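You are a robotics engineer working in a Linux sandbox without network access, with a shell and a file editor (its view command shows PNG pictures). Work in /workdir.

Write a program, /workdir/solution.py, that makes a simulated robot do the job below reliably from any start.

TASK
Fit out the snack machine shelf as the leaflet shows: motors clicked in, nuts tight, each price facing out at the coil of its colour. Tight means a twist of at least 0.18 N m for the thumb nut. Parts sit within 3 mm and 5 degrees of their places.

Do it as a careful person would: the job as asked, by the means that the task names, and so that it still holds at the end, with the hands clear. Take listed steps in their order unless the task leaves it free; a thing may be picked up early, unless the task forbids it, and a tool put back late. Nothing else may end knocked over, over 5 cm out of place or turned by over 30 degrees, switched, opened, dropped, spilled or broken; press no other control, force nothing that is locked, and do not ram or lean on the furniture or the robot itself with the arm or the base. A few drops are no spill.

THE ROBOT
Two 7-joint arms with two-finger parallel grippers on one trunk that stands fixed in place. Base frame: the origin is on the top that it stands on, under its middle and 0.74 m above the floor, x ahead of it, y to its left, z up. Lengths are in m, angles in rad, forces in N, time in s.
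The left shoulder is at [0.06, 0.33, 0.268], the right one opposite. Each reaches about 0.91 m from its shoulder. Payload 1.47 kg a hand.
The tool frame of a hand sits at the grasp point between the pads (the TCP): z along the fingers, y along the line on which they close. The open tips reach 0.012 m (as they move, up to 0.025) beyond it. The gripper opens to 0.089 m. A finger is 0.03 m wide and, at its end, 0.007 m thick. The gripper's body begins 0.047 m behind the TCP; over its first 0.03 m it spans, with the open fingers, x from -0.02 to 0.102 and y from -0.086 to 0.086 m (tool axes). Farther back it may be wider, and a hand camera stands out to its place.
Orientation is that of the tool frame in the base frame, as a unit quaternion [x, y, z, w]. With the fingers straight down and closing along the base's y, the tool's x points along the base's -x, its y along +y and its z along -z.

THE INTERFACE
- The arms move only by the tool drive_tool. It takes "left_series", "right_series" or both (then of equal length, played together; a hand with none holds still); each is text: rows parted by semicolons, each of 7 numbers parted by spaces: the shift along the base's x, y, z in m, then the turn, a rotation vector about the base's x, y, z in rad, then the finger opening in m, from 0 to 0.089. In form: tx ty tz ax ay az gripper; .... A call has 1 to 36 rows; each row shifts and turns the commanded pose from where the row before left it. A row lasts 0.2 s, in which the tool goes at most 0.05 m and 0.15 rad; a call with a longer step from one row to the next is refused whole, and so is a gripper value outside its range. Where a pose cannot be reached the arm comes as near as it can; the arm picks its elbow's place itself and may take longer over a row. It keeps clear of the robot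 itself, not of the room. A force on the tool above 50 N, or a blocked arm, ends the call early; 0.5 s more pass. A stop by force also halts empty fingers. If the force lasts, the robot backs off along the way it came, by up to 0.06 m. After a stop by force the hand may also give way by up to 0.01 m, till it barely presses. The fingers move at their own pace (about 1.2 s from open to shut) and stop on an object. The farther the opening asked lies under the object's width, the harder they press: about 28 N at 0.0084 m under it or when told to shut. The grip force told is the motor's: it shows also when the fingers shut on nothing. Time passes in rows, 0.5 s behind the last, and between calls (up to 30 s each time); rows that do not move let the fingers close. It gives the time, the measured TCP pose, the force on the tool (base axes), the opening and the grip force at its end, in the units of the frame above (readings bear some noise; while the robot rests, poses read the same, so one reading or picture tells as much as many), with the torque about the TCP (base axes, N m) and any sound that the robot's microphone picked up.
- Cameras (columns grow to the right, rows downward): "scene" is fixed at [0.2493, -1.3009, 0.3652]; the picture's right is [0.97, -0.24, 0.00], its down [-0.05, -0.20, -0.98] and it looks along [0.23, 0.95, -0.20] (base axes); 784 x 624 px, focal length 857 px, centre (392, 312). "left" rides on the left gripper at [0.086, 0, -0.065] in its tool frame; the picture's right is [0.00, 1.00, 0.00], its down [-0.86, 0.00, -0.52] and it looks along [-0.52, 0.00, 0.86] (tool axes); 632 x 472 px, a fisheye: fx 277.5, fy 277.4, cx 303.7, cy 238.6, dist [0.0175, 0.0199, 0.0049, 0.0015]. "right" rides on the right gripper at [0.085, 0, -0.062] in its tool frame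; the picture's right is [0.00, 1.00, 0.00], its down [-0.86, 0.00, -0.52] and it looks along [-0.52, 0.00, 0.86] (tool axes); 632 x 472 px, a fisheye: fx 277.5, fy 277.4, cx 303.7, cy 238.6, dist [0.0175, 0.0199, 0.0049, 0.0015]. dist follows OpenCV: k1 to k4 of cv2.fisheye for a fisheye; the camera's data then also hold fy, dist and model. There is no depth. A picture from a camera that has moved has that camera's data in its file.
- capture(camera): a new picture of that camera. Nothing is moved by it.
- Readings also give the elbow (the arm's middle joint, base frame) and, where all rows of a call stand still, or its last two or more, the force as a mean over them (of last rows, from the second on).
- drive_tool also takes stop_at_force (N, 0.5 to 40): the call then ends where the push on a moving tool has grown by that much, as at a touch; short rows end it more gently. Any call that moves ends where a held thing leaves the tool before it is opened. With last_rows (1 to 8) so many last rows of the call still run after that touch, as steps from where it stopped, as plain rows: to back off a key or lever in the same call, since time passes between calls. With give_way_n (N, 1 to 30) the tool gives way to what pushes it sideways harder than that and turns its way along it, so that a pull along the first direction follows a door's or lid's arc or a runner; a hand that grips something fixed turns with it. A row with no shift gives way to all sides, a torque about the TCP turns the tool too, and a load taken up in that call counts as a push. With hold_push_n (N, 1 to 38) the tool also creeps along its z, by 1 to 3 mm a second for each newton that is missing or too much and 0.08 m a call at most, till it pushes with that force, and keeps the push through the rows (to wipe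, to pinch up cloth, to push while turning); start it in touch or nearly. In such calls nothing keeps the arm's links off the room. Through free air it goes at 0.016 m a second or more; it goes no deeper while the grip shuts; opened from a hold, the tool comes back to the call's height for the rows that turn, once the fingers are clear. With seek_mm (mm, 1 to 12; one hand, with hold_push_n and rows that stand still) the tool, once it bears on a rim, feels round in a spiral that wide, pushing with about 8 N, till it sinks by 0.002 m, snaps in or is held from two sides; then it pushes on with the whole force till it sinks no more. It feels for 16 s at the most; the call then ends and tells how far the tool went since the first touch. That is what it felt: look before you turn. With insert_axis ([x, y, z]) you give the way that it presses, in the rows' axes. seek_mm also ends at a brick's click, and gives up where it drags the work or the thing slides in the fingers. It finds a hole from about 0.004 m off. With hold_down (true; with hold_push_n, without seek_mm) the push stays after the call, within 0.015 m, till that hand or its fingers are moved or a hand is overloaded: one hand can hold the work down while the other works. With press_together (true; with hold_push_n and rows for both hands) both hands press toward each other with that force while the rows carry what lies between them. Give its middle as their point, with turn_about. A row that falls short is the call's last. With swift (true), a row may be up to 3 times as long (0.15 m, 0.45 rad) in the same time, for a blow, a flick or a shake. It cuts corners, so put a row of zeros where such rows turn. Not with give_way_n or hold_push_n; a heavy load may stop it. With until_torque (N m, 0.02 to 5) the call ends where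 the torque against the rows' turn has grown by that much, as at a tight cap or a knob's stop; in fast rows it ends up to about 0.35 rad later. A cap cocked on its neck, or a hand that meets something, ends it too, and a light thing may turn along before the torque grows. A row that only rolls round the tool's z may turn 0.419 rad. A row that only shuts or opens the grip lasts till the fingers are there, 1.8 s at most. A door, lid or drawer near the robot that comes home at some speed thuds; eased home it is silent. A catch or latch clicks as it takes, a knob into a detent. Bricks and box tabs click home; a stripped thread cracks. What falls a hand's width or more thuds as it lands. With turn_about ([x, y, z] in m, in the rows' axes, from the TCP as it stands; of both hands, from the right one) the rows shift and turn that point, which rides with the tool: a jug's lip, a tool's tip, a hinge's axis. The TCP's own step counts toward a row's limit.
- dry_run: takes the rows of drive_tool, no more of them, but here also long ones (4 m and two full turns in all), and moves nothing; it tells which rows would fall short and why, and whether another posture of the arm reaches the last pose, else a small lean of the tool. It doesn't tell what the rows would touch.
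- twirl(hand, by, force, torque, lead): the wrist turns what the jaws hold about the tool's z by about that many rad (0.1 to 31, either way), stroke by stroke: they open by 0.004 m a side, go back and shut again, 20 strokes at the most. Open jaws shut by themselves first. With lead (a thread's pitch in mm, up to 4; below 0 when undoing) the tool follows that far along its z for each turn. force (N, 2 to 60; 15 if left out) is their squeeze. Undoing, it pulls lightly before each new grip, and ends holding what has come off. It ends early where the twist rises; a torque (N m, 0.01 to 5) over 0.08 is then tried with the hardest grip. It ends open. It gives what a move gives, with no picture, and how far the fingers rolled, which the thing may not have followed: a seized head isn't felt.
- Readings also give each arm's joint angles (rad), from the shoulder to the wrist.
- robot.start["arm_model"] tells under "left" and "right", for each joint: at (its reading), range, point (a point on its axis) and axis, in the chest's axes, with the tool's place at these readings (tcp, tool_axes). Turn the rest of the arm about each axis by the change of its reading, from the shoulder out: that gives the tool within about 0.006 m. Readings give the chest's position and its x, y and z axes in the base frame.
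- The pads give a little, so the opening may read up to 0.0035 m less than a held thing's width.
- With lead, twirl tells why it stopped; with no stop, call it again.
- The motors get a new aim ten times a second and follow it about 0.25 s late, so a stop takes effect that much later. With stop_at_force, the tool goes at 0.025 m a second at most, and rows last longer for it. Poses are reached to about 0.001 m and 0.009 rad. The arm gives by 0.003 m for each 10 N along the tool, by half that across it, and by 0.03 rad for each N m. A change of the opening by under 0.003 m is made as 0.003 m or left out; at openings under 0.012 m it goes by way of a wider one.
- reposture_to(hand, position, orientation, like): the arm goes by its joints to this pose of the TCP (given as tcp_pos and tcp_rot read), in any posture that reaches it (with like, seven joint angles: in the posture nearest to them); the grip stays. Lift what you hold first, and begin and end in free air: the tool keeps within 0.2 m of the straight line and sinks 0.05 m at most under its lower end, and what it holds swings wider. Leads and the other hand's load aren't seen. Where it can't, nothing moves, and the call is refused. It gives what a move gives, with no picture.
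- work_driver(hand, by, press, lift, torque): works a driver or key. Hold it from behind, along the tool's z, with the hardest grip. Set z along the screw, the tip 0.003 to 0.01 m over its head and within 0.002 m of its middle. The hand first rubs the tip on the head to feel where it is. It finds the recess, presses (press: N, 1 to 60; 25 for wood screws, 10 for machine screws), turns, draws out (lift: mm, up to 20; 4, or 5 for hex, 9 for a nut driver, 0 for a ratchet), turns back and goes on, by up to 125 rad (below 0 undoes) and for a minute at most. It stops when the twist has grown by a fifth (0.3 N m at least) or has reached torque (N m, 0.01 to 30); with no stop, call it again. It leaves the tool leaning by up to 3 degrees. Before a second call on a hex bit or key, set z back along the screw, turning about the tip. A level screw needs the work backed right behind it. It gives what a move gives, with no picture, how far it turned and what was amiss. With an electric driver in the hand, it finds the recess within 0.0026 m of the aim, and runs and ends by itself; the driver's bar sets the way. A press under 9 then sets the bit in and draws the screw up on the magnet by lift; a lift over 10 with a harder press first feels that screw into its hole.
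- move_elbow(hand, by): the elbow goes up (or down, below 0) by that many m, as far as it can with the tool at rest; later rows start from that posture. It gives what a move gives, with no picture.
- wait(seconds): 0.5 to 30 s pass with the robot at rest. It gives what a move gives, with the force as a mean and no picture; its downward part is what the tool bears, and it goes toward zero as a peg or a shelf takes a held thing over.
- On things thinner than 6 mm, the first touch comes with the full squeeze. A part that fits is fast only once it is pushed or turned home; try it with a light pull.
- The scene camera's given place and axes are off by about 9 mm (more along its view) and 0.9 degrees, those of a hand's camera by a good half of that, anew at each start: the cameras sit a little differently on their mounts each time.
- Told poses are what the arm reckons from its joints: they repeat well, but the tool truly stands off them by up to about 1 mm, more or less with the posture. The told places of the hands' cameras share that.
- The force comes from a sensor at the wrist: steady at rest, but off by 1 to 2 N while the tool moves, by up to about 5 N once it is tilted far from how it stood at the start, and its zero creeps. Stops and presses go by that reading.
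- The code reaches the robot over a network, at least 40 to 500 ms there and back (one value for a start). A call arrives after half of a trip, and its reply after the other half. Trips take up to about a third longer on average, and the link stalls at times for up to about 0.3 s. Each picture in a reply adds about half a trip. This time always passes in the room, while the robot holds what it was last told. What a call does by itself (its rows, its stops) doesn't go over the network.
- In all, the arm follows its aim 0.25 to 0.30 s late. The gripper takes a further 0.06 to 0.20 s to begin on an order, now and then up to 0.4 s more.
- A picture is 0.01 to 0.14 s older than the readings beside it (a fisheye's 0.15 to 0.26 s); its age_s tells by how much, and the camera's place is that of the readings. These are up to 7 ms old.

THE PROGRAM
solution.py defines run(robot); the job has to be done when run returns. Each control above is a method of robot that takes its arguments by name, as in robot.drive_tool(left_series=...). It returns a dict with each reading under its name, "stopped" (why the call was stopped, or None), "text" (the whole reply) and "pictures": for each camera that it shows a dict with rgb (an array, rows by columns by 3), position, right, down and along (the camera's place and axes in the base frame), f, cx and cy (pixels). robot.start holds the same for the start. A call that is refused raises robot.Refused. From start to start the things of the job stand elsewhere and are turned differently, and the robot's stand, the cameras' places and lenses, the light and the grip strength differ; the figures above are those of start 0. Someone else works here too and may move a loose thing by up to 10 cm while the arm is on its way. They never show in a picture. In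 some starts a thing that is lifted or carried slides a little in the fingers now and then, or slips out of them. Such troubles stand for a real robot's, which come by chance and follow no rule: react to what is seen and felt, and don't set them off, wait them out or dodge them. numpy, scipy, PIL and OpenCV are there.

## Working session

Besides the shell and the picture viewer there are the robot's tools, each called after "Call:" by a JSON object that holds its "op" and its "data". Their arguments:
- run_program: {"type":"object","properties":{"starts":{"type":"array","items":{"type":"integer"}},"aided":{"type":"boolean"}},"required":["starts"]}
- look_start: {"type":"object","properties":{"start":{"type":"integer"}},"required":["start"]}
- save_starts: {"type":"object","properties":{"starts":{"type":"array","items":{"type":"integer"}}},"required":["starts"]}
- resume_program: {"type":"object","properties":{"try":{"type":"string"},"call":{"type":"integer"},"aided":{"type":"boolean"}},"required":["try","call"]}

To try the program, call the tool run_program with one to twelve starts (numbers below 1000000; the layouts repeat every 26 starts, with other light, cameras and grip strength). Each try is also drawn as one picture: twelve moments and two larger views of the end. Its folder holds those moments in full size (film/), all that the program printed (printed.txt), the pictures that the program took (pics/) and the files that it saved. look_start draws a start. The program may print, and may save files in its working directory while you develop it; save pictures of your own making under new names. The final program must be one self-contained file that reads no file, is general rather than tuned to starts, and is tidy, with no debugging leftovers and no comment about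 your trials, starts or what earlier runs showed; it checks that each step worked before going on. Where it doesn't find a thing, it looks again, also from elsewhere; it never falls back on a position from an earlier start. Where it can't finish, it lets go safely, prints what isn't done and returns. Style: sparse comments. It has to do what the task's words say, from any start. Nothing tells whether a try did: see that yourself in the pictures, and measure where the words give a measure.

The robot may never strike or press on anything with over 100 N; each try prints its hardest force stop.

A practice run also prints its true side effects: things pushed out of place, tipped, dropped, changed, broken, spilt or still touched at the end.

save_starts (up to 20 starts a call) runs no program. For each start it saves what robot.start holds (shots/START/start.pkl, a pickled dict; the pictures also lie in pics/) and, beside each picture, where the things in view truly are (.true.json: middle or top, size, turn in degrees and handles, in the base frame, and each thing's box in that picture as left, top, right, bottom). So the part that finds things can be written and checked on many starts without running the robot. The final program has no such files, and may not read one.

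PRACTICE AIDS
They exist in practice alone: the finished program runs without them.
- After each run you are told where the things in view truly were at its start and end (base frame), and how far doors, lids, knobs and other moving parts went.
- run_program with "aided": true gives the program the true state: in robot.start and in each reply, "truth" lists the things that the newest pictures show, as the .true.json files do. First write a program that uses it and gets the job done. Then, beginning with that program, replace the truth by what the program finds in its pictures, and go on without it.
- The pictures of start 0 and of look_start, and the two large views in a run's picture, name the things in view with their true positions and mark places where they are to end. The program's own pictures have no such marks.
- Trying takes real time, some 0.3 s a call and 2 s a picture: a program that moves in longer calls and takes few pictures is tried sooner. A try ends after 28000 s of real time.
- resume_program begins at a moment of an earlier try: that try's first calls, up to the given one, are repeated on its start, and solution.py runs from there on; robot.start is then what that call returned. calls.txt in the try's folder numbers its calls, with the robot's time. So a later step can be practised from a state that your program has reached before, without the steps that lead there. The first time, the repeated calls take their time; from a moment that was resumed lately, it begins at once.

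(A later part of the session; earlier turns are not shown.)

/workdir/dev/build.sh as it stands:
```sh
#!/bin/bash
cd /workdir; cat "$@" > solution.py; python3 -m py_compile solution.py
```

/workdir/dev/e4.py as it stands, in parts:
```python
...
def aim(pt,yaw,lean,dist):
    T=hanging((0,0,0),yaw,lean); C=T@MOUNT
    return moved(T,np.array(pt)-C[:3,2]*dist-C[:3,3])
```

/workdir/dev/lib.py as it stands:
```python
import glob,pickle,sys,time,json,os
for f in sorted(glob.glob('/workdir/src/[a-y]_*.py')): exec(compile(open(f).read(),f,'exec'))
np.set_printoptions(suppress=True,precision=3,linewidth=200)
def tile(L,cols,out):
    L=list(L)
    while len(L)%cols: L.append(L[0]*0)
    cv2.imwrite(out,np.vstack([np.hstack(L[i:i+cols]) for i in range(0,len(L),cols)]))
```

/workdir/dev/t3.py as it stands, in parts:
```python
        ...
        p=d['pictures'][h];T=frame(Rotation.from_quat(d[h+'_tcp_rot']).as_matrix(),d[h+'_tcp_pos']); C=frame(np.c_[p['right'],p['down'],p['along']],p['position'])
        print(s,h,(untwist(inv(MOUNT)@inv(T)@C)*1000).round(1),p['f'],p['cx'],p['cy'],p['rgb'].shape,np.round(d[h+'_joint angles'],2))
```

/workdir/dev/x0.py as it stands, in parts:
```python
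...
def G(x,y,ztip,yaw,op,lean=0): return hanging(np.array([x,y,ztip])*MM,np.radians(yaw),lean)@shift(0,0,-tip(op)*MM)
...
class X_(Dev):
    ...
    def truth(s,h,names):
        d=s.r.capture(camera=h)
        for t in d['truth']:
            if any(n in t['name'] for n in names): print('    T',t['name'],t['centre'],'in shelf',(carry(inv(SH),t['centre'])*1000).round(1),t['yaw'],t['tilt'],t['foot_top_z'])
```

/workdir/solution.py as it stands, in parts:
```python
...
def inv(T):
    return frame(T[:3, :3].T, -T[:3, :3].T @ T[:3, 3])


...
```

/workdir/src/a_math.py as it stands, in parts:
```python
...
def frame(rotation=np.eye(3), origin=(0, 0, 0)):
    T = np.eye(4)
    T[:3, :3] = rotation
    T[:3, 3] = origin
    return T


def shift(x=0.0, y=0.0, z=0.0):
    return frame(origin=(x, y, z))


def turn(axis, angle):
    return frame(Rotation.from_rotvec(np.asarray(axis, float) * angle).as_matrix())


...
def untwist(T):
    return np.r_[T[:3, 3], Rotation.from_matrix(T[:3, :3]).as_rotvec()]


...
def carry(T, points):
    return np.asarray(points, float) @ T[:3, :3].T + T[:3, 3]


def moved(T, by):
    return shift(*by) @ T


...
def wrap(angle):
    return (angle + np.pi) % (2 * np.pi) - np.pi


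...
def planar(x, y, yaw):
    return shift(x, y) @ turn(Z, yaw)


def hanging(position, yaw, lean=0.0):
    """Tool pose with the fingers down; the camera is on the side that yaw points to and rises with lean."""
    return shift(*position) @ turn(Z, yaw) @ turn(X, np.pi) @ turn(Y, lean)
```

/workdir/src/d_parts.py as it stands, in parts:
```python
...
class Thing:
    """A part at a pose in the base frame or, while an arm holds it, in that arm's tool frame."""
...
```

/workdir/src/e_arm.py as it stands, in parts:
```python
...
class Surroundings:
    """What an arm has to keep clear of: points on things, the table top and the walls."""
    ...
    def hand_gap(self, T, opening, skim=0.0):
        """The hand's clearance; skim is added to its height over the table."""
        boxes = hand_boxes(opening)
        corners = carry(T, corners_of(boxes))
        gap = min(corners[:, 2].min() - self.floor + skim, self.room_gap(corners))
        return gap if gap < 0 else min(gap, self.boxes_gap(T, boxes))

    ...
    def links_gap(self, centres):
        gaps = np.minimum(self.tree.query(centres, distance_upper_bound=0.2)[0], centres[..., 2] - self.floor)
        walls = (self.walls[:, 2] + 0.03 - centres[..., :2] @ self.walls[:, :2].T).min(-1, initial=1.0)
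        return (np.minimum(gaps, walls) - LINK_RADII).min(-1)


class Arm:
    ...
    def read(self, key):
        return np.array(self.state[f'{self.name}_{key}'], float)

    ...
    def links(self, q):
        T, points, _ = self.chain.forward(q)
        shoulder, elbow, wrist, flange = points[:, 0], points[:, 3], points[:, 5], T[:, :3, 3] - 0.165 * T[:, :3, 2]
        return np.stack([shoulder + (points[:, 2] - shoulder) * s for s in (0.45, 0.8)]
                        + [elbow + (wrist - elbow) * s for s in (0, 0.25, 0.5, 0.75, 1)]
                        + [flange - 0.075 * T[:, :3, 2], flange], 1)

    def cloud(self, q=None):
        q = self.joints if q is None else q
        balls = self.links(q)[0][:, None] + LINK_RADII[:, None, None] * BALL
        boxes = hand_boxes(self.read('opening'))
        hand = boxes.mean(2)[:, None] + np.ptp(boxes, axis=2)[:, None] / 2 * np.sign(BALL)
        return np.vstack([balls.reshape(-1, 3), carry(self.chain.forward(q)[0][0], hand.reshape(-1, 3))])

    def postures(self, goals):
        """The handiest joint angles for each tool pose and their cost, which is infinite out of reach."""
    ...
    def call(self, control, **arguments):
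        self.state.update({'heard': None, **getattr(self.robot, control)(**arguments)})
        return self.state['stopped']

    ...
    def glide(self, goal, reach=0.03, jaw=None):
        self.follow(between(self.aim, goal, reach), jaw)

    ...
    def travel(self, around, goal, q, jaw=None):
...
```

```bash
cd /workdir; cat > dev/s1.py <<'E'

import pickle,time as _t
MOUNT=frame(Rotation.from_matrix(np.array([[0,1,0],[-.856,0,-.517],[-.517,0,.856]]).T).as_matrix(),(.08635,0,-.0652))
SURVEY={'right':[(.30,-.52,-40,.089),(.55,-.52,-15,.06),(.53,-.24,10,.03),(.28,-.2,35,.089)],
        'left':[(.40,-.02,-45,.089),(.11,.06,-90,.05),(.29,.18,-20,.02)]}
def run(robot):
    t0=_t.time(); state=dict(robot.start); arms={h:Arm(robot,state,h) for h in('left','right')}; shots=[]; truth={}
    things=[Thing(COLUMN,shift(.06,y)) for y in(.33,-.33)]+[Thing(MAST,np.eye(4))]; floor=[.27]
    def around(a):
        o=[b for b in arms.values() if b is not a][0]
        return Surroundings(np.vstack([carry(t.pose,t.kind.shape.cloud) for t in things if not(t.kind is COLUMN and t.pose[1,3]*a.chain.shoulder[1]>0)]+[o.cloud()]),floor[0],np.zeros((0,3)))
    def shot(a,name):
        a.call('wait',seconds=.5); d=robot.capture(camera=a.name)
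        shots.append(dict(name=name,hand=a.name,pic=d['pictures'][a.name],truth=d.get('truth'),last={k:v for k,v in state.items() if k not in('pictures','arm_model')}))
        for t in d['truth']: truth[t['name'],tuple(t['centre'])]=t
    def go(a,G,jaw=None):
        q,c=a.postures([G]); a.travel(around(a),G,q[0],jaw); print(a.name,'t=%.1f'%state['time'],G[:3,3].round(2),c.round(2),(a.joints-q[0]).round(2),(untwist(inv(G)@a.pose)*1000).round(1),'real %.0f'%(_t.time()-t0))
    for a in arms.values():
        if a.aim[2,3]<.32: a.glide(moved(a.aim,(0,0,.32-a.aim[2,3])))
    pose=lambda x,y,yaw,o:hanging((x,y,.32),np.radians(yaw),.5)
    R,L=arms['right'],arms['left']
    try:
        go(R,pose(*SURVEY['right'][0]),.089); shot(R,'s0')
        for i,p in enumerate(SURVEY['left']): go(L,pose(*p),p[3]); shot(L,'s%d'%i)
        for i,p in enumerate(SURVEY['right'][1:]): go(R,pose(*p),p[3]); shot(R,'s%d'%(i+1))
        P=lambda n:[planar(*t['centre'][:2],np.radians(t['yaw'])) for t in truth.values() if t['name']==n][0]
        S=P('snack machine shelf'); things+=[Thing(SHELF,S),Thing(LEAFLET,P('leaflet'))]; floor[0]=.075
        for a,park in((R,pose(*SURVEY['right'][0])),(L,pose(*SURVEY['left'][2]))):
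            used=[]
            for k in range(3):
                A=around(a); cand=[]
                for yaw in np.arange(16)*np.pi/8:
                    for lean in(.05,.3):
                        T=hanging((0,0,0),yaw,lean); C=T@MOUNT@turn(X,.15)
                        cand.append((yaw,moved(T,S[:3,3]-C[:3,2]*.23-C[:3,3])))
                q,c=a.postures([T for _,T in cand])
                c=c+[(A.hand_gap(T,.089)<.02)*99+sum(4*np.exp(-(wrap(y-u)/1.)**2) for u in used) for y,T in cand]+.15*np.abs(q-a.joints).max(1)+99*(A.links_gap(a.links(q))<.02)
                i=c.argmin(); used.append(cand[i][0]); go(a,cand[i][1],(.089,.045,.012)[k]); shot(a,'c%d'%k)
            if a is R: go(a,park)
    except Snag as e: print('SNAG',e)
    pickle.dump(dict(shots=shots,truth=list(truth.values()),start={k:v for k,v in robot.start.items()}),open('survey.pkl','wb'))
E
dev/build.sh src/[a-e]_*.py dev/s1.py
```

```text
(no output)
```

Call:
{"op": "run_program", "data": {"starts": [0,1,18], "aided": true}}

```text
start 0: the program ran to its end; ended at 18 s after 13 calls; force stops 0; side effects: none; picture: runs/014_start0/film.png
truly, at the start (base frame, m): snack machine shelf middle [0.407, -0.161, 0.039], turned -46.0 degrees; lane divider middle [0.158, 0.264, 0.036], turned -58.0 degrees; lane divider middle [0.181, 0.227, 0.036], turned -58.0 degrees; red snack coil middle [0.222, 0.017, 0.028], turned -45.0 degrees; red price tag middle [0.481, -0.397, 0.021], turned -47.0 degrees; yellow snack coil middle [0.158, 0.072, 0.028], turned -42.0 degrees; yellow price tag middle [0.401, -0.472, 0.021], turned -47.0 degrees; green snack coil middle [0.3, -0.023, 0.028], turned -46.0 degrees; green price tag middle [0.441, -0.435, 0.021], turned -47.0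 degrees; motor cover middle [0.818, -0.274, 0.011], turned 171.0 degrees; coil motor middle [0.302, -0.483, 0.02], turned 77.0 degrees; coil motor middle [0.495, -0.295, 0.029], turned -35.0 degrees; coil motor middle [0.59, -0.254, 0.02], turned 28.0 degrees; thumb nut middle [0.594, -0.448, 0.008], turned -162.0 degrees; thumb nut middle [0.622, -0.387, 0.008], turned -25.0 degrees; leaflet middle [0.524, 0.09, 0.133], turned -48.0 degrees
truly, at the end (base frame, m): snack machine shelf middle [0.407, -0.161, 0.039], turned -46.0 degrees; lane divider middle [0.158, 0.264, 0.036], turned -58.0 degrees; lane divider middle [0.181, 0.227, 0.036], turned -58.0 degrees; red snack coil middle [0.222, 0.017, 0.028], turned -45.0 degrees; red price tag middle [0.481, -0.397, 0.021], turned -47.0 degrees; yellow snack coil middle [0.158, 0.072, 0.028], turned -42.0 degrees; yellow price tag middle [0.401, -0.472, 0.021], turned -47.0 degrees; green snack coil middle [0.3, -0.023, 0.028], turned -46.0 degrees; green price tag middle [0.441, -0.435, 0.021], turned -47.0 degrees; motor cover middle [0.818, -0.274, 0.011], turned 171.0 degrees; coil motor middle [0.302, -0.483, 0.02], turned 77.0 degrees; coil motor middle [0.495, -0.295, 0.029], turned -35.0 degrees; coil motor middle [0.59, -0.254, 0.02], turned 28.0 degrees; thumb nut middle [0.594, -0.448, 0.008], turned -162.0 degrees; thumb nut middle [0.622, -0.387, 0.008], turned -25.0 degrees; price tag holder middle [0.441, -0.435, 0.008], turned -47.0 degrees
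right t=6.3 [ 0.3  -0.52  0.32] [0.] [ 0.01  0.   -0.01 -0.   -0.01 -0.    0.01] [ 0.1  0.   0.1 -1.4 -0.5  1.2] real 5
left t=11.8 [ 0.4  -0.02  0.32] [0.] [-0.04 -0.    0.03  0.    0.02 -0.   -0.02] [ 0.1 -0.1  0.3 -1.6 -0.9  2. ] real 9
SNAG stopped in row 2 (left hand): the arm was blocked (upper arm on something outside); the commanded pose is now the measured one

start 1: the program ran to its end; ended at 91 s after 59 calls; force stops 0; side effects: none; picture: runs/014_start1/film.png
truly, at the start (base frame, m): snack machine shelf middle [0.367, -0.107, 0.039], turned -92.0 degrees; lane divider middle [0.395, 0.403, 0.036], turned -112.0 degrees; lane divider middle [0.378, 0.363, 0.036], turned -112.0 degrees; red snack coil middle [0.284, 0.169, 0.028], turned -92.0 degrees; red price tag middle [0.389, -0.409, 0.021], turned -93.0 degrees; yellow snack coil middle [0.411, 0.275, 0.028], turned -89.0 degrees; yellow price tag middle [0.279, -0.404, 0.021], turned -93.0 degrees; green snack coil middle [0.315, 0.073, 0.028], turned -91.0 degrees; green price tag middle [0.334, -0.406, 0.021], turned -93.0 degrees; motor cover middle [0.537, -0.443, 0.011], turned -159.0 degrees; coil motor middle [0.14, -0.163, 0.02], turned -48.0 degrees; coil motor middle [0.289, -0.299, 0.02], turned 19.0 degrees; coil motor middle [0.466, -0.304, 0.02], turned 2.0 degrees; thumb nut middle [0.267, -0.477, 0.008], turned -131.0 degrees; thumb nut middle [0.196, -0.497, 0.008], turned -137.0 degrees; leaflet middle [0.649, -0.031, 0.133], turned -89.0 degrees
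truly, at the end (base frame, m): snack machine shelf middle [0.367, -0.107, 0.039], turned -92.0 degrees; lane divider middle [0.378, 0.363, 0.036], turned -112.0 degrees; red snack coil middle [0.284, 0.169, 0.028], turned -92.0 degrees; red price tag middle [0.389, -0.409, 0.021], turned -93.0 degrees; yellow snack coil middle [0.411, 0.275, 0.028], turned -89.0 degrees; yellow price tag middle [0.279, -0.404, 0.021], turned -93.0 degrees; green snack coil middle [0.315, 0.073, 0.028], turned -91.0 degrees; green price tag middle [0.334, -0.406, 0.021], turned -93.0 degrees; motor cover middle [0.537, -0.443, 0.011], turned -159.0 degrees; coil motor middle [0.14, -0.163, 0.02], turned -48.0 degrees; coil motor middle [0.289, -0.299, 0.02], turned 19.0 degrees; coil motor middle [0.466, -0.304, 0.02], turned 2.0 degrees; thumb nut middle [0.267, -0.477, 0.008], turned -131.0 degrees; thumb nut middle [0.196, -0.497, 0.008], turned -137.0 degrees; leaflet middle [0.649, -0.031, 0.133], turned -89.0 degrees; price tag holder middle [0.334, -0.406, 0.008], turned -93.0 degrees
right t=7.0 [ 0.3  -0.52  0.32] [0.] [ 0.01 -0.   -0.    0.   -0.01 -0.    0.01] [-0.6 -0.6  0.3 -2.5  2.   0.9] real 4
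left t=12.8 [ 0.4  -0.02  0.32] [0.] [-0.04 -0.    0.04 -0.    0.02 -0.   -0.02] [ 0.2  0.3 -0.4  2.7 -0.6  3.1] real 9
left t=19.6 [0.11 0.06 0.32] [0.01] [-0.06 -0.    0.03 -0.    0.06  0.01 -0.05] [ 0.   0.4 -0.1 -2.   3.  -3.4] real 14
left t=25.9 [0.29 0.18 0.32] [0.01] [ 0.03  0.   -0.02 -0.   -0.03  0.01  0.03] [-0.4 -0.5 -0.3  0.9 -1.4 -4.6] real 19
right t=33.1 [ 0.55 -0.52  0.32] [0.] [-0.  0.  0.  0. -0. -0.  0.] [ 0.1 -0.2  0.2 -2.   1.8  2.8] real 24
right t=38.9 [ 0.53 -0.24  0.32] [0.] [-0.    0.    0.   -0.    0.01  0.   -0.01] [-0.1  0.1 -0.1  3.8 -2.5 -2.3] real 29
right t=45.5 [ 0.28 -0.2   0.32] [0.] [-0.03  0.    0.01 -0.    0.03  0.   -0.03] [-0.1  0.3  0.   3.9 -2.6  1.7] real 34
right t=49.8 [ 0.36 -0.11  0.15] [0.] [-0.04  0.    0.04 -0.    0.01  0.   -0.01] [ 0.   0.1  0.   1.6 -1.7  1.4] real 38
right t=56.5 [ 0.37 -0.1   0.15] [0.] [-0.06  0.    0.06 -0.    0.01  0.   -0.01] [ 0.2 -0.3 -0.  -0.   0.9  1.4] real 43
right t=65.1 [ 0.37 -0.11  0.15] [0.] [-0.01  0.    0.01 -0.   -0.    0.   -0.  ] [ 0.   0.2  0.3  4.   0.2 -4.1] real 49
right t=69.9 [ 0.3  -0.52  0.32] [0.] [ 0.01 -0.   -0.    0.   -0.01 -0.    0.  ] [-0.2 -0.   0.1  0.4  3.3 -0.3] real 53
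left t=74.3 [ 0.36 -0.1   0.15] [0.] [-0.05  0.    0.06 -0.   -0.02  0.    0.01] [ 0.2 -0.4  0.4 -2.3 -3.5 -3.3] real 56
left t=80.8 [ 0.37 -0.11  0.15] [0.] [ 0.02 -0.   -0.02  0.    0.01 -0.   -0.  ] [ 0.3  0.   0.2  0.  -0.  -0. ] real 61
left t=89.5 [ 0.36 -0.11  0.15] [0.] [-0.01  0.    0.01 -0.   -0.    0.   -0.  ] [0.1 0.2 0.2 1.5 1.6 3.2] real 69

start 18: the program ran to its end; ended at 92 s after 59 calls; force stops 0; side effects: none; picture: runs/014_start18/film.png
truly, at the start (base frame, m): snack machine shelf middle [0.332, -0.092, 0.039], turned -45.0 degrees; lane divider middle [-0.108, 0.15, 0.036], turned -23.0 degrees; lane divider middle [-0.068, 0.133, 0.036], turned -23.0 degrees; red snack coil middle [0.16, 0.093, 0.028], turned -46.0 degrees; red price tag middle [0.511, -0.273, 0.021], turned -33.0 degrees; yellow snack coil middle [0.119, 0.172, 0.028], turned -51.0 degrees; yellow price tag middle [0.451, -0.365, 0.021], turned -33.0 degrees; green snack coil middle [0.273, 0.095, 0.028], turned -43.0 degrees; green price tag middle [0.481, -0.319, 0.021], turned -33.0 degrees; motor cover middle [0.683, -0.188, 0.011], turned -147.0 degrees; coil motor middle [0.301, -0.324, 0.02], turned -175.0 degrees; coil motor middle [0.409, -0.253, 0.02], turned 139.0 degrees; coil motor middle [0.522, -0.128, 0.029], turned -70.0 degrees; thumb nut middle [0.463, -0.464, 0.008], turned 8.0 degrees; thumb nut middle [0.506, -0.424, 0.008], turned 48.0 degrees; leaflet middle [0.547, 0.123, 0.133], turned -45.0 degrees
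truly, at the end (base frame, m): snack machine shelf middle [0.332, -0.092, 0.039], turned -45.0 degrees; lane divider middle [-0.108, 0.15, 0.036], turned -23.0 degrees; lane divider middle [-0.068, 0.133, 0.036], turned -23.0 degrees; red snack coil middle [0.16, 0.093, 0.028], turned -46.0 degrees; red price tag middle [0.511, -0.273, 0.021], turned -33.0 degrees; yellow snack coil middle [0.119, 0.172, 0.028], turned -51.0 degrees; yellow price tag middle [0.451, -0.365, 0.021], turned -33.0 degrees; green snack coil middle [0.273, 0.095, 0.028], turned -43.0 degrees; green price tag middle [0.481, -0.319, 0.021], turned -33.0 degrees; motor cover middle [0.683, -0.188, 0.011], turned -147.0 degrees; coil motor middle [0.301, -0.324, 0.02], turned -175.0 degrees; coil motor middle [0.409, -0.253, 0.02], turned 139.0 degrees; coil motor middle [0.522, -0.128, 0.029], turned -70.0 degrees; thumb nut middle [0.463, -0.464, 0.008], turned 8.0 degrees; thumb nut middle [0.506, -0.424, 0.008], turned 48.0 degrees; leaflet middle [0.547, 0.123, 0.133], turned -45.0 degrees
right t=7.7 [ 0.3  -0.52  0.32] [0.] [ 0.01  0.   -0.    0.   -0.01 -0.    0.01] [ 0.2 -0.   0.3 -1.4  1.8 -3.4] real 5
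left t=13.6 [ 0.4  -0.02  0.32] [0.] [-0.05  0.    0.05 -0.    0.03  0.   -0.02] [ 0.  -0.1 -0.3 -1.6 -0.9  2. ] real 10
left t=20.4 [0.11 0.06 0.32] [0.01] [-0.05 -0.    0.04  0.    0.05  0.   -0.04] [-0.4  0.5  0.9  0.7  0.2 -2.7] real 15
left t=27.0 [0.29 0.18 0.32] [0.01] [ 0.04  0.   -0.02 -0.   -0.04  0.    0.03] [-0.1  0.3  0.4  0.2  0.8 -0.4] real 20
right t=32.8 [ 0.55 -0.52  0.32] [0.] [-0.01  0.    0.   -0.   -0.    0.    0.  ] [ 0.3 -0.1 -0.1 -2.2 -0.7  2.5] real 25
right t=38.9 [ 0.53 -0.24  0.32] [0.] [-0.01  0.    0.01 -0.    0.01  0.   -0.01] [ 0.  -0.2 -0.4 -0.7 -0.9 -1.4] real 30
right t=45.6 [ 0.28 -0.2   0.32] [0.] [-0.03  0.    0.01 -0.    0.03  0.   -0.03] [-0.6 -0.2  0.   0.6 -2.2 -3.1] real 35
right t=49.6 [ 0.3  -0.12  0.14] [0.04] [-0.01  0.    0.01 -0.    0.01  0.   -0.  ] [-0.1 -0.1  0.1 -4.1 -1.9  0.5] real 39
right t=56.1 [ 0.34 -0.09  0.15] [0.] [ 0.03 -0.   -0.03  0.   -0.01 -0.01  0.  ] [-0.2  0.1  0.3 -4.  -2.   1.9] real 44
right t=65.1 [ 0.33 -0.09  0.15] [0.] [-0.08 -0.    0.08 -0.    0.03  0.   -0.03] [ 0.4  0.2 -0.6 -2.2 -2.8 -0.5] real 51
right t=69.6 [ 0.3  -0.52  0.32] [0.] [ 0.01  0.   -0.01 -0.   -0.01  0.    0.01] [-0.1  0.3 -0.  -0.7 -0.8 -1.3] real 55
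left t=74.1 [ 0.33 -0.09  0.15] [0.] [-0.04 -0.    0.04  0.   -0.01 -0.    0.  ] [ 0.1 -0.1 -0.3  1.1  2.1  1.3] real 58
left t=80.8 [ 0.33 -0.1   0.15] [0.] [ 0.04  0.   -0.04 -0.    0.01 -0.   -0.01] [ 0.   0.   0.4  1.  -1.2  1.6] real 63
left t=90.1 [ 0.34 -0.09  0.15] [0.] [-0.03  0.    0.03 -0.   -0.01  0.    0.01] [ 0.2  0.3  0.3 -2.  -2.  -0. ] real 70
```

```bash
cd /workdir; ls -la --time-style=full-iso runs/*/survey.pkl
```

```text
-rw-r--r-- 1 agent agent  5067735 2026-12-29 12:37:37.549664887 +0000 runs/014_start0/survey.pkl
-rw-r--r-- 1 agent agent 14986114 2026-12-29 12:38:33.617666936 +0000 runs/014_start1/survey.pkl
-rw-r--r-- 1 agent agent 14986204 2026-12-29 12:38:35.041666988 +0000 runs/014_start18/survey.pkl
```

View /workdir/runs/014_start0/film.png

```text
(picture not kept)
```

```bash
cd /workdir; python3 - <<'E'
exec(open('dev/lib.py').read())
out=[]
for s in(1,18):
    D=pickle.load(open(f'runs/014_start{s}/survey.pkl','rb'))
    for x in D['shots']:
        if x['name'][0]=='s' or (s==18 and x['name']!='c2' and x['hand']=='left'):
            im=np.ascontiguousarray(x['pic']['rgb'][::-1,::-1,::-1]); im=cv2.resize(im,(474,354),interpolation=cv2.INTER_AREA); cv2.putText(im,f"{s} {x['hand']} {x['name']}",(4,20),0,.6,(255,0,255),2); out.append(im)
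            print(s,x['hand'],x['name'],x['last'][x['hand']+'_elbow'],x['last'][x['hand']+'_joint angles'])
tile(out,4,'v/a.png')
E
```

```text
1 right s0 [-0.1221, -0.193, 0.459] [-0.648, -1.049, -0.005, 2.726, -0.033, 0.965, 0.059]
1 left s0 [0.0279, 0.3588, 0.5633] [0.766, -0.323, 0.035, 2.293, 0.003, 0.668, 0.01]
1 left s1 [-0.026, 0.566, 0.4268] [1.23, -1.183, 0.033, 2.759, 0.209, 1.093, -0.37]
1 left s2 [-0.124, 0.499, 0.43] [0.738, -1.173, -0.021, 2.754, -0.222, 1.101, 0.433]
1 right s1 [0.0559, -0.328, 0.5659] [-0.391, -0.19, 0.003, 2.171, 0.096, 0.667, -0.182]
1 right s2 [0.0092, -0.3391, 0.561] [0.187, -0.354, 0.003, 2.32, -0.005, 0.679, 0.016]
1 right s3 [-0.179, -0.4459, 0.4021] [0.456, -1.279, 0.012, 2.789, 0.093, 1.143, -0.166]
18 right s0 [-0.1211, -0.1931, 0.46] [-0.649, -1.047, -0.005, 2.726, -0.033, 0.962, 0.056]
18 left s0 [0.0269, 0.3571, 0.5629] [0.75, -0.321, 0.047, 2.292, 0.016, 0.672, 0.002]
18 left s1 [-0.025, 0.5671, 0.4269] [1.236, -1.183, 0.035, 2.763, 0.202, 1.089, -0.361]
18 left s2 [-0.1231, 0.4999, 0.43] [0.744, -1.173, -0.023, 2.754, -0.225, 1.1, 0.436]
18 right s1 [0.0569, -0.3278, 0.5661] [-0.393, -0.19, 0.005, 2.169, 0.096, 0.668, -0.182]
18 right s2 [0.0081, -0.3391, 0.5609] [0.182, -0.354, 0.009, 2.32, -0.007, 0.677, 0.023]
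18 right s3 [-0.1791, -0.4468, 0.4019] [0.457, -1.279, 0.014, 2.787, 0.093, 1.143, -0.166]
18 left c0 [0.1139, 0.2511, 0.5501] [0.949, 0.148, 0.045, 2.119, 0.003, 0.822, -0.188]
18 left c1 [0.1189, 0.229, 0.5418] [1.058, 0.227, -0.037, 1.995, -0.038, 0.948, 2.222]
```

View /workdir/v/a.png

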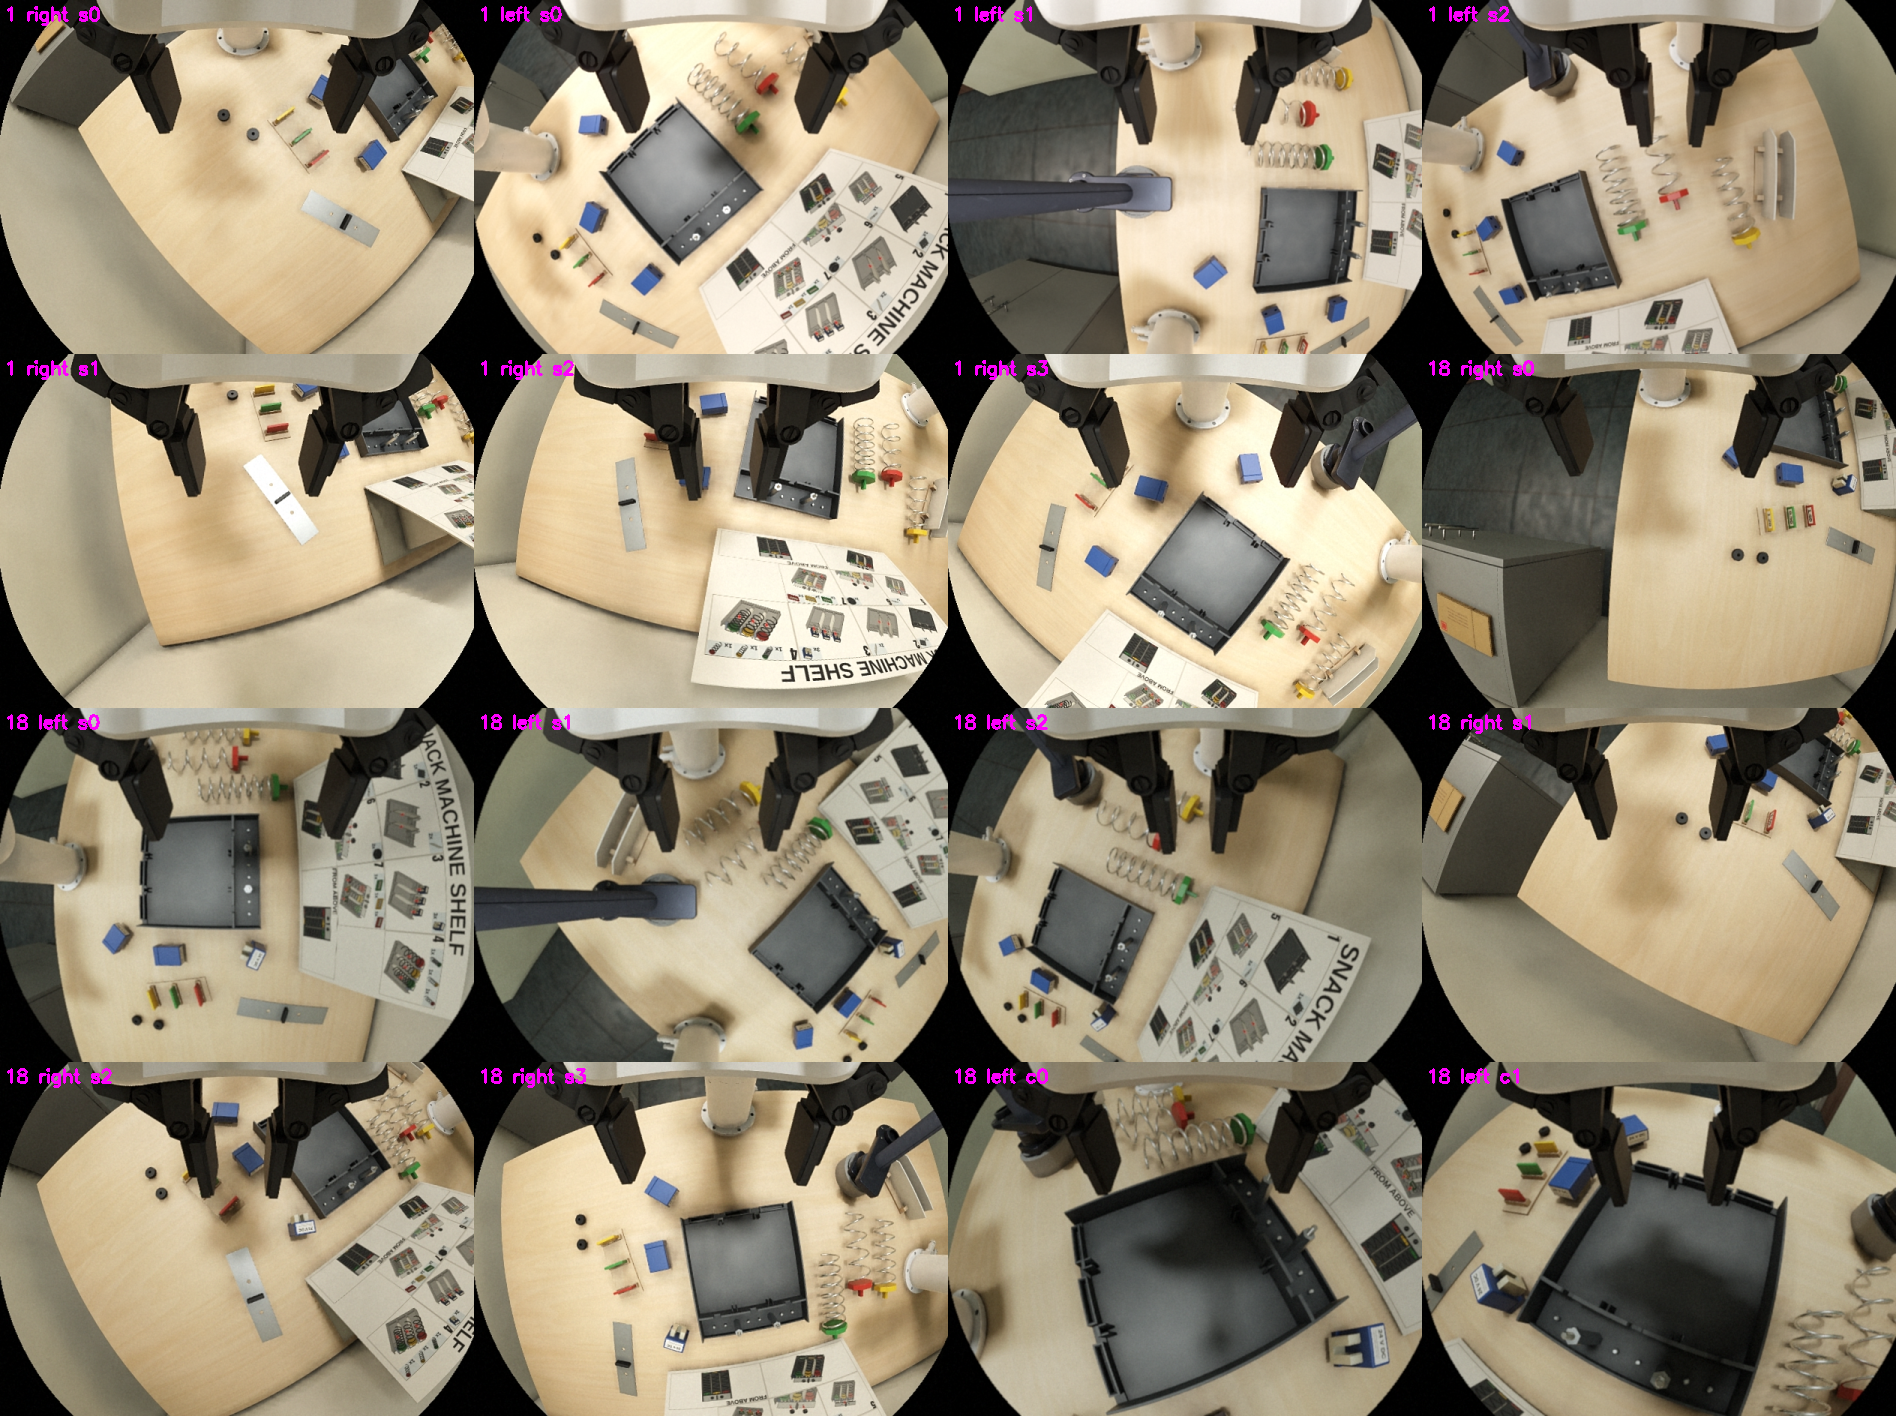

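```bash
cd /workdir; python3 - <<'E'
import re
s=open('dev/s1.py').read()
s=re.sub(r"SURVEY=.*?\]\}","SURVEY={'right':[(.36,-.56,-38,.089,.2),(.55,-.52,-15,.06,.5),(.53,-.24,10,.03,.5),(.37,-.12,35,.089,.2)],\n 'left':[(.42,-.02,-45,.089,.5),(.16,-.05,-75,.089,.1),(.39,.12,-30,.03,.1)]}",s,flags=re.S)
s=s.replace("lambda x,y,yaw,o:hanging((x,y,.32),np.radians(yaw),.5)","lambda x,y,yaw,o,l:hanging((x,y,.32),np.radians(yaw),l)")
s=s.replace("print(a.name,'t=%.1f'%state['time'],G[:3,3].round(2),c.round(2),(a.joints-q[0]).round(2),(untwist(inv(G)@a.pose)*1000).round(1),'real %.0f'%(_t.time()-t0))","log.append((a.name,state['time'],G,q[0],a.joints,a.pose))").replace("truth={}","truth={}; log=[]").replace("shots=shots,","shots=shots,log=log,")
s=s.replace("if a is R: go(a,park)","if a is R: go(a,park)\n            else: print('real %.0f'%(_t.time()-t0))")
s=s.replace("for a,park in((R,pose(*SURVEY['right'][0])),(L,pose(*SURVEY['left'][2]))):","go(R,pose(*SURVEY['right'][0]))\n        for a,park in((L,hanging((.30,.25,.32),-.6,-.2)),(R,None)):").replace("if a is R: go(a,park)","if a is L: go(a,park)")
s=s.replace("for i,p in enumerate(SURVEY['right'][1:])","go(L,hanging((.30,.25,.32),-.6,-.2))\n        for i,p in enumerate(SURVEY['right'][1:])")
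open('dev/s1.py','w').write(s)
E
python3 - <<'E'
exec(open('/workdir/dev/lib.py').read()); exec(open('/workdir/dev/s1.py').read())
st=pickle.load(open('/workdir/shots/0/start.pkl','rb'))
for h in SURVEY:
    a=Arm(None,st,h)
    for G in [hanging((x,y,.32),np.radians(yaw),l) for x,y,yaw,o,l in SURVEY[h]]+[hanging((.30,.25,.32),-.6,-.2)]*(h=='left'):
        q,c=a.postures([G]); L=a.links(q)[0]; cl=a.cloud(q); print(h,G[:3,3],q[0].round(2),L[1],L[2],'max x+y',(cl[:,0]+cl[:,1]).max().round(2),'max y',cl[:,1].max().round(2))
E
dev/build.sh src/[a-e]_*.py dev/s1.py
```

```text
right [ 0.36 -0.56  0.32] [-0.65 -0.51  0.    2.31 -0.    1.14  0.01] [-0.03  -0.261  0.473] [-0.017 -0.271  0.55 ] max x+y -0.07 max y -0.2
right [ 0.55 -0.52  0.32] [-0.39 -0.19  0.    2.17  0.1   0.67 -0.19] [ 0.019 -0.313  0.498] [ 0.057 -0.328  0.566] max x+y 0.14 max y -0.25
right [ 0.53 -0.24  0.32] [ 0.19 -0.35  0.    2.32 -0.01  0.67  0.02] [-0.02  -0.345  0.488] [ 0.009 -0.34   0.561] max x+y 0.39 max y -0.15
right [ 0.37 -0.12  0.32] [ 0.59 -0.52  0.    2.32  0.    1.14 -0.02] [-0.037 -0.395  0.471] [-0.023 -0.386  0.548] max x+y 0.39 max y -0.04
left [ 0.42 -0.02  0.32] [ 0.77 -0.27  0.    2.25  0.01  0.66 -0.02] [0.015 0.374 0.494] [0.04  0.35  0.565] max x+y 0.53 max y 0.44
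left [ 0.16 -0.05  0.32] [ 1.31 -0.37  0.    2.17 -0.    1.24  0.01] [0.038 0.413 0.486] [0.045 0.387 0.56 ] max x+y 0.54 max y 0.48
left [0.39 0.12 0.32] [ 0.57 -0.38  0.    2.18 -0.    1.24  0.05] [-0.013  0.377  0.486] [0.009 0.363 0.56 ] max x+y 0.64 max y 0.44
left [0.3  0.25 0.32] [ 0.37 -0.6   0.    2.29 -0.05  1.65 -0.23] [-0.064  0.378  0.461] [-0.055  0.375  0.539] max x+y 0.68 max y 0.44
```

```bash
cd /workdir; sed -i 's/(.30,.25,.32),-.6,-.2/(.30,.19,.32),-.7,-.15/g' dev/s1.py; dev/build.sh src/[a-e]_*.py dev/s1.py
```

```text
(no output)
```

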